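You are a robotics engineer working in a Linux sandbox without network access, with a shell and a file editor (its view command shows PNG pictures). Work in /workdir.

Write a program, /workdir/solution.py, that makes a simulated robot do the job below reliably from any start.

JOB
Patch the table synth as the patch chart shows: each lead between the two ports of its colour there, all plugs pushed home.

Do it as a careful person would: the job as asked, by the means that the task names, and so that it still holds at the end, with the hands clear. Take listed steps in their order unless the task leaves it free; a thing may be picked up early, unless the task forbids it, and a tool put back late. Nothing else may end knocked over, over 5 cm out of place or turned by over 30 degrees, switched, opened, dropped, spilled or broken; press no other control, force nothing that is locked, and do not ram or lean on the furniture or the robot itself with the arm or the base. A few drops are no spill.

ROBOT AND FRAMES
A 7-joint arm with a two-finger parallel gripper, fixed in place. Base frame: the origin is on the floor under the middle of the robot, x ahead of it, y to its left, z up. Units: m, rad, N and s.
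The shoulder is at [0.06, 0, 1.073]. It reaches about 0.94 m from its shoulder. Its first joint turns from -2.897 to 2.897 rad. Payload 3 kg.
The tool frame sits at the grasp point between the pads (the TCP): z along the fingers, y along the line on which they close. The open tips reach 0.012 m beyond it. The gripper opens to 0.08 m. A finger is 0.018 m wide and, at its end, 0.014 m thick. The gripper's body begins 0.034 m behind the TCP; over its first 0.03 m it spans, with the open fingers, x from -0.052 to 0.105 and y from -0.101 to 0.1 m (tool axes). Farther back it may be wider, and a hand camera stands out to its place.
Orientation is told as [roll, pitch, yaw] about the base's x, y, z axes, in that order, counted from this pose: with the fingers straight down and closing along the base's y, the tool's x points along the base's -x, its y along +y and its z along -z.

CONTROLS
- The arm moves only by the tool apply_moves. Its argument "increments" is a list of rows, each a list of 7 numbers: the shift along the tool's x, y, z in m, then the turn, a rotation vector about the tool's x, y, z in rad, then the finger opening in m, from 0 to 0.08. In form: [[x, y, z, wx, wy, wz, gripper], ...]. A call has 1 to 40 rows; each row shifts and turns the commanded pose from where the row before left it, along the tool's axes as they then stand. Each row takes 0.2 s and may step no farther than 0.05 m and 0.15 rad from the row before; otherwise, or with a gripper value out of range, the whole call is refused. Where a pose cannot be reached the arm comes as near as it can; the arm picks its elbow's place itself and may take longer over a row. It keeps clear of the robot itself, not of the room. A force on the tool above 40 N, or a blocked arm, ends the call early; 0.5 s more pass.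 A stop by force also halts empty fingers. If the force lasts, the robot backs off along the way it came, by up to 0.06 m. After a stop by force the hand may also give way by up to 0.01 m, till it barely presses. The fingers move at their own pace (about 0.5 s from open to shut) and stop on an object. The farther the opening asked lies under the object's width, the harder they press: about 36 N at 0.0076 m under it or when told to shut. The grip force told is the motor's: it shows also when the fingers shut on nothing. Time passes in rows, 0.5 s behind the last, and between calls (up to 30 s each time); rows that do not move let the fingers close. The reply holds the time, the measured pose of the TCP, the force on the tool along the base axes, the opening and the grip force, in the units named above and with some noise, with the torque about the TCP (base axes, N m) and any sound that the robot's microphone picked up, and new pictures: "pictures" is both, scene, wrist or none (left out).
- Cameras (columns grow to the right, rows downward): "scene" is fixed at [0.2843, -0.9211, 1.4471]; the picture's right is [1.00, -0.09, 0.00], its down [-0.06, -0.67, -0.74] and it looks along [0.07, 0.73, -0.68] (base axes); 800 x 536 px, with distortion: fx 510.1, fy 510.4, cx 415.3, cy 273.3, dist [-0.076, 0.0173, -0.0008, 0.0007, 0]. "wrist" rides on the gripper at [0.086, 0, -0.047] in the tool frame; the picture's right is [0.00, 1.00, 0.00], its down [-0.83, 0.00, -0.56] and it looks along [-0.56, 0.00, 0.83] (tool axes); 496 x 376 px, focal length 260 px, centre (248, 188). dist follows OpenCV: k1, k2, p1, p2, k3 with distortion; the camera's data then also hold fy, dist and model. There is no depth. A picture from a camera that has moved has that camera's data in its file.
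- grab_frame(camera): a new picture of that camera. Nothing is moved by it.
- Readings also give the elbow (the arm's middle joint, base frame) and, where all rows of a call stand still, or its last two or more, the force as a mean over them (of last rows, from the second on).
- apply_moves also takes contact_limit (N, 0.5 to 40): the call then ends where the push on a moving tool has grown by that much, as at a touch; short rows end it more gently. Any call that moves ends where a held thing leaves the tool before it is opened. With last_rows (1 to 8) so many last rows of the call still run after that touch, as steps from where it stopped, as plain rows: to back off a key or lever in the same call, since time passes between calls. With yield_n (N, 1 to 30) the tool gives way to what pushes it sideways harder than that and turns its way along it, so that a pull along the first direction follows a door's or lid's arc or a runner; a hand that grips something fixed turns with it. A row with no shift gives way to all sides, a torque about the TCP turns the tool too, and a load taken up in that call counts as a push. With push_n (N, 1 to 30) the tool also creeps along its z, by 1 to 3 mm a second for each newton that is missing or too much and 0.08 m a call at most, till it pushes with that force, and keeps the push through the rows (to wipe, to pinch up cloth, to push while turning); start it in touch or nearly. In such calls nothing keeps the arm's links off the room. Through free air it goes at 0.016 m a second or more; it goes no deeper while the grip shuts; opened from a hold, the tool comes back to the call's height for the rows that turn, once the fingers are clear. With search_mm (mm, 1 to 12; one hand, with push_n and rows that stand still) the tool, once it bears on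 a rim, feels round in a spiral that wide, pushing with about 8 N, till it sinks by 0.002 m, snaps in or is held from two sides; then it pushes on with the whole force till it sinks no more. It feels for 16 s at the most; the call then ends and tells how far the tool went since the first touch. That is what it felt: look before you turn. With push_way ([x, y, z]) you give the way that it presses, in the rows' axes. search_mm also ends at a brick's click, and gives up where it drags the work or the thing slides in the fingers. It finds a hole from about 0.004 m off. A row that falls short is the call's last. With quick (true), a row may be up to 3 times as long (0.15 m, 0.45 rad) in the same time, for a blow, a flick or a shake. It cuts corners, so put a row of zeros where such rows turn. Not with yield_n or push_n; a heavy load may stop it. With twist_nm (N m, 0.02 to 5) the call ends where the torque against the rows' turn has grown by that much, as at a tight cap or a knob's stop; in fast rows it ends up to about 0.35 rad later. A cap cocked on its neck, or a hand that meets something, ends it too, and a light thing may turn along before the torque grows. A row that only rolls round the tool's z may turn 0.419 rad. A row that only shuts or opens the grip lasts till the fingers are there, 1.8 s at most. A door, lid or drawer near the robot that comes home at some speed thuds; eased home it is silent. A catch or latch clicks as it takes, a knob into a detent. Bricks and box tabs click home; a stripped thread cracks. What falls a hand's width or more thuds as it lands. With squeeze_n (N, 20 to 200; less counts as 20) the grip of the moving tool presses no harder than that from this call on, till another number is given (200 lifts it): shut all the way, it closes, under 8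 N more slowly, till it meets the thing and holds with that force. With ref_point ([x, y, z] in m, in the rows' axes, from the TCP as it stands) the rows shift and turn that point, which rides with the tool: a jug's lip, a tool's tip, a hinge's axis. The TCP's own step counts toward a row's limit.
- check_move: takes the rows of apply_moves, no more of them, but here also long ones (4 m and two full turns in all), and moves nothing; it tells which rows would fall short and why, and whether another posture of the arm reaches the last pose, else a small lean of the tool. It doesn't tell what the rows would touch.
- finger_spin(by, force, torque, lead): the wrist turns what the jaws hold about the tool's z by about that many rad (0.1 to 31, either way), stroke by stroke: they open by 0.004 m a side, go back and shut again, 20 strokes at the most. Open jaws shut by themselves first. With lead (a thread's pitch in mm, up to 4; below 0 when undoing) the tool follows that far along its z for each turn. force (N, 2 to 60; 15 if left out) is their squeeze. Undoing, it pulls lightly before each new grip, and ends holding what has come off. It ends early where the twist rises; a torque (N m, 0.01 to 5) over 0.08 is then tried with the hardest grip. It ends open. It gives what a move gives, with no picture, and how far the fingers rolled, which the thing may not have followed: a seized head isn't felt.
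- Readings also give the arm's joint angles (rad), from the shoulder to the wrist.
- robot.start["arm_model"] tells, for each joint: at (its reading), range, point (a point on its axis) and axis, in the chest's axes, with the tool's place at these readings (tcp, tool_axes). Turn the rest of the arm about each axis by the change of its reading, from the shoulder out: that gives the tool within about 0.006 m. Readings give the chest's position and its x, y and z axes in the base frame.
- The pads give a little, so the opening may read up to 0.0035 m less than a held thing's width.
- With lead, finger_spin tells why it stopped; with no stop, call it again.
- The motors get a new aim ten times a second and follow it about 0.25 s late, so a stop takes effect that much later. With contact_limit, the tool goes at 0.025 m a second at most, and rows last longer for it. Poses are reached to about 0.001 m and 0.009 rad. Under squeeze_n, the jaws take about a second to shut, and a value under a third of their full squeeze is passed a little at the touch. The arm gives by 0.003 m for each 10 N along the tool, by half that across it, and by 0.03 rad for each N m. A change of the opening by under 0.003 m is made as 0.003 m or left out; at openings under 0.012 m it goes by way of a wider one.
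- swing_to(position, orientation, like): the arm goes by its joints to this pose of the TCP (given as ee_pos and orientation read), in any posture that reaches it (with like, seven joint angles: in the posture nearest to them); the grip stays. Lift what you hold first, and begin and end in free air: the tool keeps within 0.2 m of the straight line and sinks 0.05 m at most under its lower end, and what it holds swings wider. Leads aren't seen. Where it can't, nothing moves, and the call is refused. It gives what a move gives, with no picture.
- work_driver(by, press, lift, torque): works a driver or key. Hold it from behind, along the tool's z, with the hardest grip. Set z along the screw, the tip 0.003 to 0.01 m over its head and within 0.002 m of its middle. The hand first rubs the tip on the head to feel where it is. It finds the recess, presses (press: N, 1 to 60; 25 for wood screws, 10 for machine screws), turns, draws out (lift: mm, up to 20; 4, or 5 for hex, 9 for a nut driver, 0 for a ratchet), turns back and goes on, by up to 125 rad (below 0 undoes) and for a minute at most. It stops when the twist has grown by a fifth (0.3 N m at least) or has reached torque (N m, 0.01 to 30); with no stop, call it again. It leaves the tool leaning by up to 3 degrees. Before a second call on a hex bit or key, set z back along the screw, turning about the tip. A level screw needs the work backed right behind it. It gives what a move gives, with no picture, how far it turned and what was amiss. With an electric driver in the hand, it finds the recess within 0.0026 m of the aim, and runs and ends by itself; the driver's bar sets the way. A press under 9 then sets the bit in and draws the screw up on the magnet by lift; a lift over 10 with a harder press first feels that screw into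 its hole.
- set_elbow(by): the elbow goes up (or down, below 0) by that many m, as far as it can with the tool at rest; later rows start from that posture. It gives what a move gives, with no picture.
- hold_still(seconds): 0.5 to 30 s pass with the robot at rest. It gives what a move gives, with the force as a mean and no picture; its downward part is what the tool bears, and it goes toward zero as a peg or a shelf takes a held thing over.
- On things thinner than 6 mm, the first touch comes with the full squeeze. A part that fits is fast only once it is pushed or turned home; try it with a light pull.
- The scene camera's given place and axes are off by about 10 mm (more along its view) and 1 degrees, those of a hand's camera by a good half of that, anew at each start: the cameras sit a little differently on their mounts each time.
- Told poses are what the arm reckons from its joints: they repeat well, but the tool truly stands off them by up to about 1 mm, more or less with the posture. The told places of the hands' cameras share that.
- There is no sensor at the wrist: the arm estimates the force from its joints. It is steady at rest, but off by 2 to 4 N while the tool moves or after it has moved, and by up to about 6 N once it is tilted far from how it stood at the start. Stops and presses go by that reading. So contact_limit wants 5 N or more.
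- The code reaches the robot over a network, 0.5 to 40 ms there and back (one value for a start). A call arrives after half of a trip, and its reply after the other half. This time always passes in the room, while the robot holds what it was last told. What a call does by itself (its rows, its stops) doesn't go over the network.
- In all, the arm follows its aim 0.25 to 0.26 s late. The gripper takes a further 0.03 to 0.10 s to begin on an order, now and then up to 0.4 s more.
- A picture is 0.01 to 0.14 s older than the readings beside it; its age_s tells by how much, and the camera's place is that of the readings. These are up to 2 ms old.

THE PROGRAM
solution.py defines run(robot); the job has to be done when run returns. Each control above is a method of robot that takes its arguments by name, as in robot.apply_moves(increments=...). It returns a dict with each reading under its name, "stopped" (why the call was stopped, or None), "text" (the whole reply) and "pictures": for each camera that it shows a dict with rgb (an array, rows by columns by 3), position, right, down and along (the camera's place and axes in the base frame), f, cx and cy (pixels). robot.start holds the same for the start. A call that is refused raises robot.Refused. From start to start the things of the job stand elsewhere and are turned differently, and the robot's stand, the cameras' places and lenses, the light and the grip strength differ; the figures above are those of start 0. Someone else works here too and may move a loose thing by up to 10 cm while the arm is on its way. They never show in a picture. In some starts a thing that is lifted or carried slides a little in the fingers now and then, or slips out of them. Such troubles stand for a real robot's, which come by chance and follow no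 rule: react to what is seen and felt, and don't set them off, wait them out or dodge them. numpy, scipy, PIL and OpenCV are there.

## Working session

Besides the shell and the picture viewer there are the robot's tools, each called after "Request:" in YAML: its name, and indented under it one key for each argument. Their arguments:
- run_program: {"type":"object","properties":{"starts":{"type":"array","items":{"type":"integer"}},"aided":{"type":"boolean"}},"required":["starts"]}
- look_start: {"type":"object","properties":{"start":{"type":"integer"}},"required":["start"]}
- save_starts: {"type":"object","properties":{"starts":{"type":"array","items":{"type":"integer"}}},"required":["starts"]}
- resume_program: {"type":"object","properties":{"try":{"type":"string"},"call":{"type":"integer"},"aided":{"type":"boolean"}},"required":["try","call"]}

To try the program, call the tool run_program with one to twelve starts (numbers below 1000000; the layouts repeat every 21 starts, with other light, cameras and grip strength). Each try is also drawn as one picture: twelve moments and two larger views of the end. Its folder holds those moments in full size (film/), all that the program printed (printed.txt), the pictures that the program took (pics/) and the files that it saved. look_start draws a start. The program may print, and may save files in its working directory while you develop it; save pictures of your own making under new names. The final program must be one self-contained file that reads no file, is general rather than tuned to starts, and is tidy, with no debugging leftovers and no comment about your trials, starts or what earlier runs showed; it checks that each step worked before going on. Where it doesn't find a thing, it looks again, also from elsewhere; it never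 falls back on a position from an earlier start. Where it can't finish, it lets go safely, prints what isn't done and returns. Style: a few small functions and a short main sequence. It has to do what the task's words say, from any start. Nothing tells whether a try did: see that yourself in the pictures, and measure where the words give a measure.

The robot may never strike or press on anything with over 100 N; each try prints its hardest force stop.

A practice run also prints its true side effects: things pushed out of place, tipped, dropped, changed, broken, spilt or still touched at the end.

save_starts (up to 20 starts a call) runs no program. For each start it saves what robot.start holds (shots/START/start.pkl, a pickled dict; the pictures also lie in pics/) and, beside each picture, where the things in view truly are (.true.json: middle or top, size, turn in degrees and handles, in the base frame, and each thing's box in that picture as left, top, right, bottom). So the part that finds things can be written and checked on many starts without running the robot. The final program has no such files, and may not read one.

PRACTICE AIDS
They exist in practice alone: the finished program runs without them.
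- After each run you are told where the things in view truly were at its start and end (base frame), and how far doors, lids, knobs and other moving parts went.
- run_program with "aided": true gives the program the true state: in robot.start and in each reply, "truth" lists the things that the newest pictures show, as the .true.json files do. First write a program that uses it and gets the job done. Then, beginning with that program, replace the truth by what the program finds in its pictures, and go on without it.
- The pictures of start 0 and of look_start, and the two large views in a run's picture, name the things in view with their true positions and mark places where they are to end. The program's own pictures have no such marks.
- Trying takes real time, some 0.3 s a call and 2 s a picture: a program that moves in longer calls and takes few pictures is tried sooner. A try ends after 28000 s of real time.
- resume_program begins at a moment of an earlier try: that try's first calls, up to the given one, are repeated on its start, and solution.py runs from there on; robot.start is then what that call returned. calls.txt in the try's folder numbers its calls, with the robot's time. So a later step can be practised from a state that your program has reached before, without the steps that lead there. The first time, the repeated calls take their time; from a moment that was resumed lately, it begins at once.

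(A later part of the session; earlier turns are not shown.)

Request:
run_program:
  starts: [54,55,57,58,59,60,61,62]
  aided: true

```text
start 54: the program ran to its end; ended at 1164 s after 608 calls; force stops 1, the hardest at 40 N; side effects: none; picture: runs/027_start54/film.png
truly, at the start (base frame, m): red lead middle [0.575, 0.493, 0.733]; red plug middle [0.561, 0.371, 0.737], turned 18.0 degrees; red plug middle [0.597, 0.372, 0.737], turned 16.0 degrees; yellow lead middle [0.42, -0.279, 0.733]; yellow plug middle [0.402, -0.157, 0.737], turned 172.0 degrees; yellow plug middle [0.437, -0.157, 0.737], turned 49.0 degrees; orange lead middle [0.45, 0.506, 0.733]; orange plug middle [0.406, 0.392, 0.737], turned 154.0 degrees; orange plug middle [0.441, 0.383, 0.737], turned 134.0 degrees; purple lead middle [0.61, -0.272, 0.733]; purple plug middle [0.6, -0.149, 0.737], turned 168.0 degrees; purple plug middle [0.636, -0.151, 0.737], turned 46.0 degrees; blue lead middle [0.7, 0.479, 0.733]; blue plug middle [0.697, 0.357, 0.737], turned 23.0 degrees; blue plug middle [0.732, 0.361, 0.737], turned 174.0 degrees; green lead middle [0.505, 0.484, 0.733]
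truly, at the end (base frame, m): red lead middle [0.546, 0.249, 0.806]; red plug middle [0.584, 0.18, 0.781], turned -87.0 degrees; red plug middle [0.592, 0.228, 0.781], turned -73.0 degrees; yellow lead middle [0.572, 0.22, 0.827]; yellow plug middle [0.577, 0.133, 0.782], turned 175.0 degrees; yellow plug middle [0.537, 0.188, 0.781], turned 76.0 degrees; orange lead middle [0.561, 0.185, 0.812]; orange plug middle [0.568, 0.086, 0.781], turned -83.0 degrees; orange plug middle [0.49, 0.196, 0.781], turned -116.0 degrees; purple lead middle [0.57, 0.135, 0.809]; purple plug middle [0.545, 0.235, 0.781], turned 6.0 degrees; purple plug middle [0.513, 0.046, 0.781], turned -70.0 degrees; blue lead middle [0.591, 0.1, 0.805]; blue plug middle [0.56, 0.038, 0.781], turned 118.0 degrees; blue plug middle [0.529, 0.141, 0.781], turned 161.0 degrees; green lead middle [0.503, 0.006, 0.807]

start 55: the program ran to its end; ended at 1168 s after 609 calls; force stops 1, the hardest at 40 N; side effects: none; picture: runs/027_start55/film.png
truly, at the start (base frame, m): red lead middle [0.476, 0.241, 0.735]; red plug middle [0.467, 0.12, 0.737], turned -178.0 degrees; red plug middle [0.501, 0.119, 0.737], turned -172.0 degrees; yellow lead middle [0.4, -0.49, 0.733]; yellow plug middle [0.322, -0.403, 0.737], turned 69.0 degrees; yellow plug middle [0.348, -0.374, 0.737], turned 45.0 degrees; orange lead middle [0.337, 0.275, 0.733]; orange plug middle [0.311, 0.155, 0.737], turned 165.0 degrees; orange plug middle [0.347, 0.153, 0.737], turned 141.0 degrees; purple lead middle [0.505, -0.516, 0.733]; purple plug middle [0.481, -0.395, 0.737], turned 175.0 degrees; purple plug middle [0.516, -0.393, 0.737], turned 52.0 degrees; blue lead middle [0.521, 0.231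, 0.738]; blue plug middle [0.603, 0.139, 0.737], turned 38.0 degrees; blue plug middle [0.626, 0.184, 0.737], turned 71.0 degrees; green lead middle [0.406, 0.233, 0.733]
truly, at the end (base frame, m): red lead middle [0.376, 0.023, 0.808]; red plug middle [0.424, -0.042, 0.781], turned -87.0 degrees; red plug middle [0.417, 0.005, 0.782], turned -54.0 degrees; yellow lead middle [0.408, -0.003, 0.833]; yellow plug middle [0.432, -0.09, 0.781], turned 144.0 degrees; yellow plug middle [0.377, -0.05, 0.783], turned 66.0 degrees; orange lead middle [0.368, -0.152, 0.815]; orange plug middle [0.33, -0.057, 0.781], turned 88.0 degrees; orange plug middle [0.439, -0.137, 0.781], turned 92.0 degrees; purple lead middle [0.382, -0.124, 0.818]; purple plug middle [0.399, -0.192, 0.781], turned -77.0 degrees; purple plug middle [0.37, -0.002, 0.781], turned -144.0 degrees; blue lead middle [0.459, -0.108, 0.814]; blue plug middle [0.446, -0.185, 0.781], turned -88.0 degrees; blue plug middle [0.384, -0.097, 0.781], turned -91.0 degrees; green lead middle [0.406, -0.232, 0.807]

start 57: the program ran to its end; ended at 1299 s after 695 calls; force stops 0; side effects: none; picture: runs/027_start57/film.png
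truly, at the start (base frame, m): red lead middle [0.47, 0.236, 0.733]; red plug middle [0.464, 0.113, 0.737], turned 21.0 degrees; red plug middle [0.499, 0.117, 0.737], turned 19.0 degrees; yellow lead middle [0.316, -0.537, 0.733]; yellow plug middle [0.326, -0.415, 0.737], turned 159.0 degrees; yellow plug middle [0.361, -0.423, 0.737], turned 36.0 degrees; orange lead middle [0.31, 0.24, 0.733]; orange plug middle [0.303, 0.118, 0.737], turned 174.0 degrees; orange plug middle [0.339, 0.121, 0.737], turned 150.0 degrees; purple lead middle [0.483, -0.483, 0.734]; purple plug middle [0.518, -0.365, 0.737], turned 155.0 degrees; purple plug middle [0.551, -0.38, 0.737], turned 155.0 degrees; blue lead middle [0.555, 0.233, 0.733]; blue plug middle [0.537, 0.112, 0.737], turned 12.0 degrees; blue plug middle [0.573, 0.112, 0.737], turned 170.0 degrees; green lead middle [0.405, 0.234, 0.733]
truly, at the end (base frame, m): red lead middle [0.403, 0.016, 0.803]; red plug middle [0.44, -0.055, 0.782], turned -84.0 degrees; red plug middle [0.449, -0.008, 0.781], turned -58.0 degrees; yellow lead middle [0.431, -0.011, 0.816]; yellow plug middle [0.431, -0.102, 0.781], turned 107.0 degrees; yellow plug middle [0.393, -0.046, 0.781], turned 49.0 degrees; orange lead middle [0.427, -0.084, 0.8]; orange plug middle [0.422, -0.15, 0.781], turned -107.0 degrees; orange plug middle [0.346, -0.037, 0.781], turned -148.0 degrees; purple lead middle [0.429, -0.086, 0.817]; purple plug middle [0.366, -0.187, 0.781], turned -167.0 degrees; purple plug middle [0.402, 0.001, 0.781], turned 34.0 degrees; blue lead middle [0.447, -0.123, 0.803]; blue plug middle [0.412, -0.197, 0.782], turned -87.0 degrees; blue plug middle [0.384, -0.093, 0.782], turned -139.0 degrees; green lead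 middle [0.41, -0.226, 0.843]

start 58: the program ran to its end; ended at 2135 s after 1131 calls; force stops 2, the hardest at 85 N; side effects: none; picture: runs/027_start58/film.png
truly, at the start (base frame, m): red lead middle [0.248, 0.501, 0.733]; red plug middle [0.319, 0.402, 0.737], turned 60.0 degrees; red plug middle [0.345, 0.426, 0.737], turned 58.0 degrees; yellow lead middle [0.695, -0.065, 0.734]; yellow plug middle [0.579, -0.036, 0.737], turned -113.0 degrees; yellow plug middle [0.586, -0.002, 0.737], turned -116.0 degrees; orange lead middle [0.118, 0.438, 0.733]; orange plug middle [0.179, 0.332, 0.737], turned -152.0 degrees; orange plug middle [0.207, 0.354, 0.737], turned -177.0 degrees; purple lead middle [0.816, -0.011, 0.733]; purple plug middle [0.718, 0.064, 0.737], turned -144.0 degrees; purple plug middle [0.744, 0.089, 0.737], turned 93.0 degrees; blue lead middle [0.33, 0.566, 0.733]; blue plug middle [0.41, 0.473, 0.737], turned 66.0 degrees; blue plug middle [0.434, 0.5, 0.737], turned -144.0 degrees; green lead middle [0.199, 0.453, 0.733]
truly, at the end (base frame, m): red lead middle [0.327, 0.263, 0.801]; red plug middle [0.404, 0.239, 0.781], turned -50.0 degrees; red plug middle [0.371, 0.274, 0.781], turned 2.0 degrees; yellow lead middle [0.357, 0.22, 0.814]; yellow plug middle [0.369, 0.207, 0.781], turned 121.0 degrees; yellow plug middle [0.437, 0.204, 0.781], turned -12.0 degrees; orange lead middle [0.419, 0.168, 0.809]; orange plug middle [0.47, 0.169, 0.783], turned -58.0 degrees; orange plug middle [0.334, 0.174, 0.782], turned -71.0 degrees; purple lead middle [0.393, 0.127, 0.823]; purple plug middle [0.336, 0.242, 0.781], turned -2.0 degrees; purple plug middle [0.467, 0.101, 0.781], turned -36.0 degrees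; blue lead middle [0.472, 0.102, 0.828]; blue plug middle [0.401, 0.171, 0.781], turned 90.0 degrees; blue plug middle [0.502, 0.134, 0.781], turned 131.0 degrees; green lead middle [0.521, 0.085, 0.814]

start 59: the program ran to its end; ended at 1463 s after 781 calls; force stops 0; side effects: none; picture: runs/027_start59/film.png
truly, at the start (base frame, m): red lead middle [0.467, 0.251, 0.733]; red plug middle [0.457, 0.129, 0.737], turned 20.0 degrees; red plug middle [0.493, 0.131, 0.737], turned 18.0 degrees; yellow lead middle [0.32, -0.483, 0.733]; yellow plug middle [0.303, -0.361, 0.737], turned 172.0 degrees; yellow plug middle [0.339, -0.362, 0.737], turned 49.0 degrees; orange lead middle [0.341, 0.256, 0.734]; orange plug middle [0.299, 0.139, 0.737], turned 118.0 degrees; orange plug middle [0.334, 0.135, 0.737], turned -175.0 degrees; purple lead middle [0.521, -0.5, 0.733]; purple plug middle [0.509, -0.377, 0.737], turned 169.0 degrees; purple plug middle [0.545, -0.379, 0.737], turned 46.0 degrees; blue lead middle [0.537, 0.274, 0.733]; blue plug middle [0.546, 0.152, 0.737], turned 29.0 degrees; blue plug middle [0.581, 0.16, 0.737], turned 179.0 degrees; green lead middle [0.376, 0.226, 0.734]
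truly, at the end (base frame, m): red lead middle [0.538, -0.019, 0.799]; red plug middle [0.498, -0.033, 0.782], turned -137.0 degrees; red plug middle [0.495, -0.081, 0.781], turned -85.0 degrees; yellow lead middle [0.48, -0.037, 0.834]; yellow plug middle [0.492, -0.129, 0.782], turned 149.0 degrees; yellow plug middle [0.447, -0.078, 0.781], turned 101.0 degrees; orange lead middle [0.488, -0.084, 0.812]; orange plug middle [0.399, -0.075, 0.781], turned -111.0 degrees; orange plug middle [0.489, -0.177, 0.781], turned -33.0 degrees; purple lead middle [0.484, -0.146, 0.808]; purple plug middle [0.45, -0.03, 0.781], turned -74.0 degrees; purple plug middle [0.438, -0.222, 0.781], turned -54.0 degrees; blue lead middle [0.447, -0.228, 0.806]; blue plug middle [0.444, -0.126, 0.781], turned 56.0 degrees; blue plug middle [0.486, -0.225, 0.781], turned 68.0 degrees; green lead middle [0.44, -0.264, 0.81]

start 60: the program ran to its end; ended at 1240 s after 661 calls; force stops 1, the hardest at 40 N; side effects: none; picture: runs/027_start60/film.png
truly, at the start (base frame, m): red lead middle [0.478, 0.199, 0.733]; red plug middle [0.465, 0.077, 0.737], turned 18.0 degrees; red plug middle [0.501, 0.078, 0.737], turned 17.0 degrees; yellow lead middle [0.367, -0.542, 0.733]; yellow plug middle [0.327, -0.426, 0.737], turned -178.0 degrees; yellow plug middle [0.362, -0.419, 0.737], turned 59.0 degrees; orange lead middle [0.298, 0.221, 0.733]; orange plug middle [0.305, 0.099, 0.737], turned -179.0 degrees; orange plug middle [0.34, 0.106, 0.737], turned 157.0 degrees; purple lead middle [0.51, -0.573, 0.733]; purple plug middle [0.512, -0.45, 0.737], turned 163.0 degrees; purple plug middle [0.547, -0.456, 0.737], turned 40.0 degrees; blue lead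 middle [0.604, 0.209, 0.733]; blue plug middle [0.586, 0.087, 0.737], turned 16.0 degrees; blue plug middle [0.621, 0.087, 0.737], turned 166.0 degrees; green lead middle [0.397, 0.185, 0.733]
truly, at the end (base frame, m): red lead middle [0.477, -0.047, 0.811]; red plug middle [0.447, -0.119, 0.781], turned -97.0 degrees; red plug middle [0.435, -0.072, 0.781], turned 6.0 degrees; yellow lead middle [0.439, -0.081, 0.832]; yellow plug middle [0.458, -0.165, 0.781], turned 150.0 degrees; yellow plug middle [0.4, -0.13, 0.781], turned 91.0 degrees; orange lead middle [0.449, -0.154, 0.809]; orange plug middle [0.47, -0.212, 0.781], turned -83.0 degrees; orange plug middle [0.353, -0.142, 0.781], turned -118.0 degrees; purple lead middle [0.379, -0.202, 0.8]; purple plug middle [0.389, -0.084, 0.784], turned -52.0 degrees; purple plug middle [0.434, -0.27, 0.781], turned -64.0 degrees; blue lead middle [0.428, -0.266, 0.802]; blue plug middle [0.481, -0.259, 0.781], turned 98.0 degrees; blue plug middle [0.411, -0.177, 0.781], turned 148.0 degrees; green lead middle [0.467, -0.316, 0.807]

start 61: the program ran to its end; ended at 1341 s after 705 calls; force stops 0; side effects: none; picture: runs/027_start61/film.png
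truly, at the start (base frame, m): red lead middle [0.497, 0.189, 0.733]; red plug middle [0.469, 0.069, 0.737], turned 11.0 degrees; red plug middle [0.504, 0.066, 0.737], turned 10.0 degrees; yellow lead middle [0.33, -0.592, 0.733]; yellow plug middle [0.323, -0.47, 0.737], turned 167.0 degrees; yellow plug middle [0.358, -0.473, 0.737], turned 44.0 degrees; orange lead middle [0.339, 0.207, 0.733]; orange plug middle [0.321, 0.086, 0.737], turned 169.0 degrees; orange plug middle [0.357, 0.086, 0.737], turned 145.0 degrees; purple lead middle [0.515, -0.547, 0.733]; purple plug middle [0.482, -0.428, 0.737], turned 180.0 degrees; purple plug middle [0.517, -0.424, 0.737], turned 57.0 degrees; blue lead middle [0.576, 0.213, 0.733]; blue plug middle [0.55, 0.093, 0.737], turned 13.0 degrees; blue plug middle [0.586, 0.09, 0.737], turned 163.0 degrees; green lead middle [0.405, 0.184, 0.733]
truly, at the end (base frame, m): red lead middle [0.459, -0.066, 0.797]; red plug middle [0.498, -0.122, 0.781], turned -77.0 degrees; red plug middle [0.511, -0.075, 0.781], turned -66.0 degrees; yellow lead middle [0.485, -0.079, 0.821]; yellow plug middle [0.485, -0.168, 0.781], turned 119.0 degrees; yellow plug middle [0.452, -0.109, 0.781], turned 86.0 degrees; orange lead middle [0.484, -0.126, 0.799]; orange plug middle [0.405, -0.095, 0.781], turned -126.0 degrees; orange plug middle [0.472, -0.214, 0.781], turned -9.0 degrees; purple lead middle [0.401, -0.164, 0.803]; purple plug middle [0.465, -0.062, 0.781], turned -66.0 degrees; purple plug middle [0.413, -0.247, 0.781], turned -81.0 degrees; blue lead middle [0.475, -0.155, 0.797]; blue plug middle [0.439, -0.155, 0.781], turned -98.0 degrees; blue plug middle [0.459, -0.26, 0.781], turned -82.0 degrees; green lead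 middle [0.379, -0.281, 0.811]

start 62: the program ran to its end; ended at 1183 s after 623 calls; force stops 0; side effects: none; picture: runs/027_start62/film.png
truly, at the start (base frame, m): red lead middle [0.116, 0.622, 0.733]; red plug middle [0.192, 0.526, 0.737], turned 62.0 degrees; red plug middle [0.216, 0.552, 0.737], turned 61.0 degrees; yellow lead middle [0.511, -0.05, 0.733]; yellow plug middle [0.448, 0.055, 0.737], turned 23.0 degrees; yellow plug middle [0.481, 0.069, 0.737], turned 23.0 degrees; orange lead middle [0.021, 0.516, 0.733]; orange plug middle [0.087, 0.413, 0.737], turned -149.0 degrees; orange plug middle [0.115, 0.437, 0.737], turned -173.0 degrees; purple lead middle [0.742, 0.185, 0.733]; purple plug middle [0.621, 0.207, 0.737], turned -117.0 degrees; purple plug middle [0.632, 0.241, 0.737], turned 121.0 degrees; blue lead middle [0.154, 0.675, 0.733]; blue plug middle [0.242, 0.59, 0.737], turned 71.0 degrees; blue plug middle [0.263, 0.619, 0.737], turned -139.0 degrees; green lead middle [0.086, 0.558, 0.733]
truly, at the end (base frame, m): red lead middle [0.342, 0.464, 0.798]; red plug middle [0.315, 0.432, 0.781], turned -106.0 degrees; red plug middle [0.338, 0.389, 0.781], turned -49.0 degrees; yellow lead middle [0.305, 0.415, 0.82]; yellow plug middle [0.36, 0.347, 0.781], turned 161.0 degrees; yellow plug middle [0.295, 0.367, 0.782], turned 129.0 degrees; orange lead middle [0.322, 0.378, 0.82]; orange plug middle [0.382, 0.304, 0.782], turned -88.0 degrees; orange plug middle [0.252, 0.345, 0.781], turned -67.0 degrees; purple lead middle [0.356, 0.343, 0.809]; purple plug middle [0.273, 0.41, 0.781], turned -10.0 degrees; purple plug middle [0.361, 0.239, 0.781], turned -38.0 degrees; blue lead middle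 [0.353, 0.248, 0.809]; blue plug middle [0.404, 0.262, 0.781], turned 129.0 degrees; blue plug middle [0.317, 0.324, 0.782], turned -79.0 degrees; green lead middle [0.412, 0.26, 0.815]
```

```bash
cd /workdir && ls && ls runs | tail -20 && python3 dev/brief.py runs/027_start*
```

```text
build.sh
dev
pics
runs
shots
sol.py
solution.py
src
src_v1
src_v2
src_v3
src_v4
start0
v
023_start10
023_start5
023_start9
024_start133
024_start22
024_start66
024_start88
025_start44
025_start48
025_start50
025_start53
026_start53
027_start54
027_start55
027_start57
027_start58
027_start59
027_start60
027_start61
027_start62
== runs/027_start54

purple c21 t41: pic013 MT[4,1] tilt1 pitch-0.01p pP!
purple c65 t123: pic020 MT[0,1] tilt2 pitch0.02 P!
white c103 t195: pic027 MT[4,2] tilt? pitch-0.03 P!
white c143 t270: pic034 MT[5,0] tilt? pitch-0.04p pprpPP!
blue c187 t351: SWING pic041 g(r0.0 p0.17) MT[4,0] tilt1 pitch0.00 pP!
blue c232 t440: pic048 MT[2,1] tilt2 pitch-0.01 pP!
red c272 t511: pic055 MT[1,0] tilt2 pitch-0.01 pP!
red c313 t590: REACH pic062 MT[0,0] tilt3 pitch-0.01 prPP! STOP
orange c354 t670: pic069 MT[1,2] tilt4 pitch-0.05 pP!
orange c396 t746: pic076 g(r0.0 p0.00) MT[3,0] tilt1 pitch0.00 pP!
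green c434 t822: pic083 MT[3,1] tilt? pitch-0.05 pP!
green c476 t905: pic090 g(r-0.1 p0.00) MT[5,1] tilt? pitch0.00 pPP!
yellow c516 t980: SWING pic097 MT[1,1] tilt7 pitch-0.09 pPP!
yellow c562 t1074: pic104 g(r0.0 p-0.17) flip MT[2,0] tilt3 pitch-0.00 pP!
All plugs are home.
== runs/027_start55

white c21 t44: pic013 MT[4,2] tilt? pitch-0.01 pP!
white c61 t123: pic020 MT[5,0] tilt? pitch-0.02 P!
purple c99 t194: SWING pic027 MT[4,1] tilt1 pitch-0.01 P!
purple c141 t277: pic034 MT[0,1] tilt3 pitch-0.02 pP! STOP
green c180 t352: pic041 MT[3,1] tilt? pitch-0.04 pPP!
green c223 t436: SWING pic048 MT[5,1] tilt? pitch-0.01 pPP!
orange c265 t514: pic055 MT[3,0] tilt2 pitch-0.02 pP!
orange c306 t596: pic062 MT[1,2] tilt12 pitch-0.03 prprprPP!
red c351 t679: SWING pic069 MT[1,0] tilt2 pitch0.01 pPP!
red c398 t769: pic076 g(r0.0 p-0.17) flip MT[0,0] tilt1 pitch0.04 pPP!
blue c437 t841: pic083 MT[2,1] tilt2 pitch-0.01 P!
blue c482 t926: pic090 MT[4,0] tilt2 pitch-0.01 pP!
yellow c520 t995: pic097 MT[1,1] tilt2 pitch-0.01 pP!
yellow c566 t1082: pic104 g(r0.0 p-0.17) flip MT[2,0] tilt2 pitch0.05 PP!
All plugs are home.
== runs/027_start57

red c21 t44: pic013 MT[1,0] tilt2 pitch0.01 pP!
red c61 t125: pic020 g(r0.0 p0.00) MT[0,0] tilt2 pitch0.05 prprP!
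blue c107 t207: pic027 MT[2,1] tilt2 pitch-0.00 pP!
blue c147 t282: pic034 MT[4,0] tilt3 pitch0.00p pP!
orange c186 t368: SWING pic041 MT[1,2] REACH tilt2 pitch0.00 p REACH REACH REACH REACH REACH OUTpp MT[1,2] REACH tilt1 pitch-0.02 REACH  REACHrPP!
orange c254 t479: SWING pic051 MT[3,0] tilt8 pitch0.04 prpPP!
yellow c298 t567: pic058 MT[1,1] tilt2 pitch0.01 P!
yellow c341 t651: pic065 g(r0.0 p-0.17) flip MT[2,0] tilt1 pitch0.01 pPP!
purple c381 t727: SWING pic072 MT[0,1] tilt2 pitch-0.03p ppPP!
purple c430 t822: pic079 MT[4,1] tilt2 pitch0.00 pPP!
white c471 t894: pic086 g(r0.1 p0.35) !pick: the fingers missed a plug PUT SEARCH
white c504 t956: pic097 MT[4,2] tilt? pitch0.02 ppPP!
white c549 t1038: pic104 g(r-0.1 p0.00) MT[5,0] tilt? pitch0.00 P!
green c591 t1115: SWING pic111 MT[5,1] tilt? pitch0.04pp pPP!
green c647 t1216: pic118 MT[3,1] tilt? pitch-0.02p pP!
All plugs are home.
== runs/027_start58

red c21 t43: pic013 MT[1,0] tilt2 pitch0.01 pP!
red c63 t126: pic020 g(r0.0 p0.00) MT[0,0] tilt0 pitch0.06 prprP!
white c104 t203: pic027 MT[4,2] tilt? pitch-0.02 pPP!
white c147 t280: pic034 MT[5,0] tilt? pitch-0.00 pPP! STOP
purple c187 t352: pic041 g(r0.1 p0.35) !take: something lies in the fingers' way PUT SEARCH TOW g(r0.0 p0.00) PUT PUT SEARCH
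purple c257 t485: pic062 MT[4,1] tilt2 pitch0.01 ppPP!
purple c299 t564: SWING pic069 MT[0,1] tilt2 pitch-0.01 P!
blue c340 t642: pic076 MT[4,0] tilt2 pitch0.01 pPP!
blue c384 t726: SWING pic083 MT[2,1] tilt4 pitch-0.01 pP!
green c426 t802: pic090 MT[5,1] tilt? pitch0.00 P!
green c465 t882: pic097 MT[3,1] tilt? pitch-0.01 pP!
orange c506 t955: pic104 REACH REACH REACH MT[1,2] tilt23 pitch-0.15ppp prpppPP STOP OUTppp MT[1,2] !measure_tip: a plug does not stand in the fingers PUT SEARCH
orange c595 t1137: pic119 MT[1,2] tilt1 pitch-0.01 pP!
orange c637 t1220: pic126 g(r0.0 p0.00) MT[3,0] tilt6 pitch0.07p prprpPPPPPPP!
yellow c688 t1318: SWING !best_grasp: there is no room for the fingers PUT SEARCH TOW g(r0.0 p0.00) PUT PUT SEARCH
yellow c754 t1442: !best_grasp: there is no room for the fingers PUT REFIND SEARCH TOW g(r0.0 p0.00) PUT PUT SEARCH
yellow c826 t1580: SWING !best_grasp: there is no room for the fingers PUT SEARCH TOW g(r0.0 p0.00) PUT PUT SEARCH
yellow c892 t1709: !best_grasp: there is no room for the fingers PUT SEARCH TOW g(r0.0 p0.00) PUT PUT SEARCH
yellow c958 t1836: pic215 REACH REACH REACH MT[1,1] REACH !measure_tip: the arm falls short of a pose PUT REACH REACH REACH REACH REACH REACH REACH REACH REACH REACH REACH REACH REACH REACH REACH REACH REACH REACH REACH REACH REACH REACH REACH REACH REACH REACH REACH REACH REACH REACH REACH REACH REACH THUD SEARCH
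yellow c1036 t1953: SWING pic226 MT[1,1] tilt2 pitch0.01 pPP!
yellow c1083 t2048: SWING pic233 g(r0.1 p0.17) MT[2,0] tilt4 pitch0.00 pP!
All plugs are home.
== runs/027_start59

purple c21 t42: pic013 MT[4,1] tilt2 pitch-0.02p pPP!
purple c63 t122: SWING pic020 MT[0,1] tilt2 pitch0.00 pP!
white c104 t202: SWING pic027 MT[4,2] tilt? pitch-0.02 P!
white c149 t290: pic034 MT[5,0] tilt? pitch-0.02 pPP!
blue c190 t365: SWING pic041 MT[4,0] tilt2 pitch-0.00 pPP!
blue c233 t452: SWING pic048 MT[2,1] tilt3 pitch-0.01 pPP!
red c279 t533: pic055 MT[1,0] tilt1 pitch0.02 pPP!
red c323 t615: pic062 MT[0,0] tilt2 pitch0.01p prprPP!
orange c371 t695: pic069 MT[1,2] tilt2 pitch-0.02 pPP!
orange c414 t771: pic076 g(r0.0 p0.00) MT[3,0] tilt4 pitch0.03 prprP!
green c458 t858: SWING pic083 !best_grasp: there is no room for the fingers PUT SEARCH TOW g(r0.0 p0.30) PUT PUT SEARCH
yellow c528 t997: pic104 MT[1,1] tilt8 pitch-0.09 pP!
yellow c571 t1079: pic111 g(r0.0 p0.00) MT[2,0] tilt3 pitch-0.05pp pPP!
green c619 t1167: pic118 !best_grasp: there is no room for the fingers PUT SEARCH TOW g(r0.0 p0.00) PUT PUT SEARCH
green c689 t1295: pic139 MT[3,1] tilt? pitch-0.04 pPP!
green c734 t1381: pic146 MT[5,1] tilt? pitch-0.02 PP!
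All plugs are home.
== runs/027_start60

purple c21 t43: pic013 MT[4,1] tilt6 pitch-0.08 pPP!
purple c64 t124: SWING pic020 MT[0,1] tilt6 pitch-0.03 pPP!
white c105 t205: SWING pic027 MT[4,2] tilt? pitch0.00 pP!
white c150 t296: SWING pic034 MT[5,0] tilt? pitch-0.03 pP!
blue c191 t376: SWING pic041 MT[4,0] tilt6 pitch-0.05 pP!
blue c237 t465: pic048 MT[2,1] tilt1 pitch0.00 pPP!
red c277 t536: pic055 MT[1,0] tilt8 pitch-0.08p pPP!
red c321 t618: pic062 MT[0,0] tilt3 pitch-0.01 pPP!
green c362 t699: pic069 MT[3,1] tilt? pitch-0.03 prprP!
green c408 t785: pic076 MT[5,1] tilt? pitch-0.03 pPPPPPPP OUTpppppppp prpppprprPPPPPP
orange c484 t909: pic083 THUD MT[1,2] tilt9 pitch-0.12 pPP!
orange c527 t993: SWING pic090 STOP MT[3,0] tilt1 pitch0.02 pP!
yellow c571 t1072: pic097 MT[1,1] tilt1 pitch-0.01 pP!
yellow c615 t1156: pic104 g(r0.0 p0.00) MT[2,0] tilt3 pitch0.04 pPP!
All plugs are home.
== runs/027_start61

red c21 t43: pic013 MT[1,0] tilt1 pitch0.01 pP!
red c65 t130: SWING pic020 g(r0.0 p0.00) MT[0,0] tilt5 pitch0.01 prprPP!
blue c110 t214: SWING pic027 MT[2,1] tilt2 pitch-0.01 pPP!
blue c156 t299: pic034 g(r0.0 p0.00) MT[4,0] tilt4 pitch0.02 prprPP!
orange c197 t378: pic041 g(r0.1 p0.35) MT[1,2] tilt5 pitch0.00 pPP!
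orange c241 t462: SWING pic048 g(r0.0 p0.00) MT[3,0] tilt7 pitch-0.00 pprprPP!
yellow c286 t549: SWING pic055 MT[1,1] tilt1 pitch0.00 pPP!
yellow c332 t642: pic062 g(r0.0 p0.00) MT[2,0] tilt0 pitch-0.01 pPP!
white c372 t718: pic069 MT[4,2] tilt? pitch-0.05 pP!
white c414 t794: SWING pic076 g(r-0.1 p0.00) MT[5,0] tilt? pitch0.01 pP!
purple c456 t876: SWING pic083 MT[4,1] tilt2 pitch-0.01 P!
purple c500 t961: pic090 MT[0,1] tilt2 pitch-0.01 pPP!
green c541 t1036: pic097 !best_grasp: there is no room for the fingers PUT SEARCH TOW g(r0.0 p0.00) PUT PUT SEARCH
green c608 t1166: SWING pic118 MT[3,1] tilt? pitch-0.02 pPP!
green c657 t1260: pic125 MT[5,1] tilt? pitch-0.01 pP!
All plugs are home.
== runs/027_start62

white c21 t44: pic013 MT[5,0] tilt? pitch-0.08 P!
white c61 t122: pic020 MT[4,2] tilt? pitch0.02 pP!
purple c102 t199: pic027 MT[4,1] tilt1 pitch0.01 pP!
purple c142 t274: SWING pic034 MT[0,1] tilt4 pitch-0.01 pPP!
blue c183 t354: pic041 g(r-0.1 p0.35) MT[4,0] tilt4 pitch0.03 prpr pP!
blue c235 t453: pic048 MT[2,1] tilt0 pitch-0.01 pP!
red c277 t527: pic055 MT[1,0] tilt2 pitch0.01p pPP!
red c321 t609: pic062 g(r0.0 p0.17) MT[0,0] tilt2 pitch-0.02 pP!
green c358 t684: pic069 MT[5,1] tilt? pitch-0.04 pPP!
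green c402 t766: pic076 MT[3,1] tilt? pitch-0.04 pP!
orange c445 t842: pic083 MT[1,2] tilt2 pitch-0.00 pPP!
orange c489 t924: pic090 MT[3,0] tilt1 pitch0.01 P!
yellow c530 t1001: pic097 MT[1,1] tilt2 pitch-0.00 pP!
yellow c575 t1088: pic104 MT[2,0] tilt2 pitch-0.01 pP!
All plugs are home.
```

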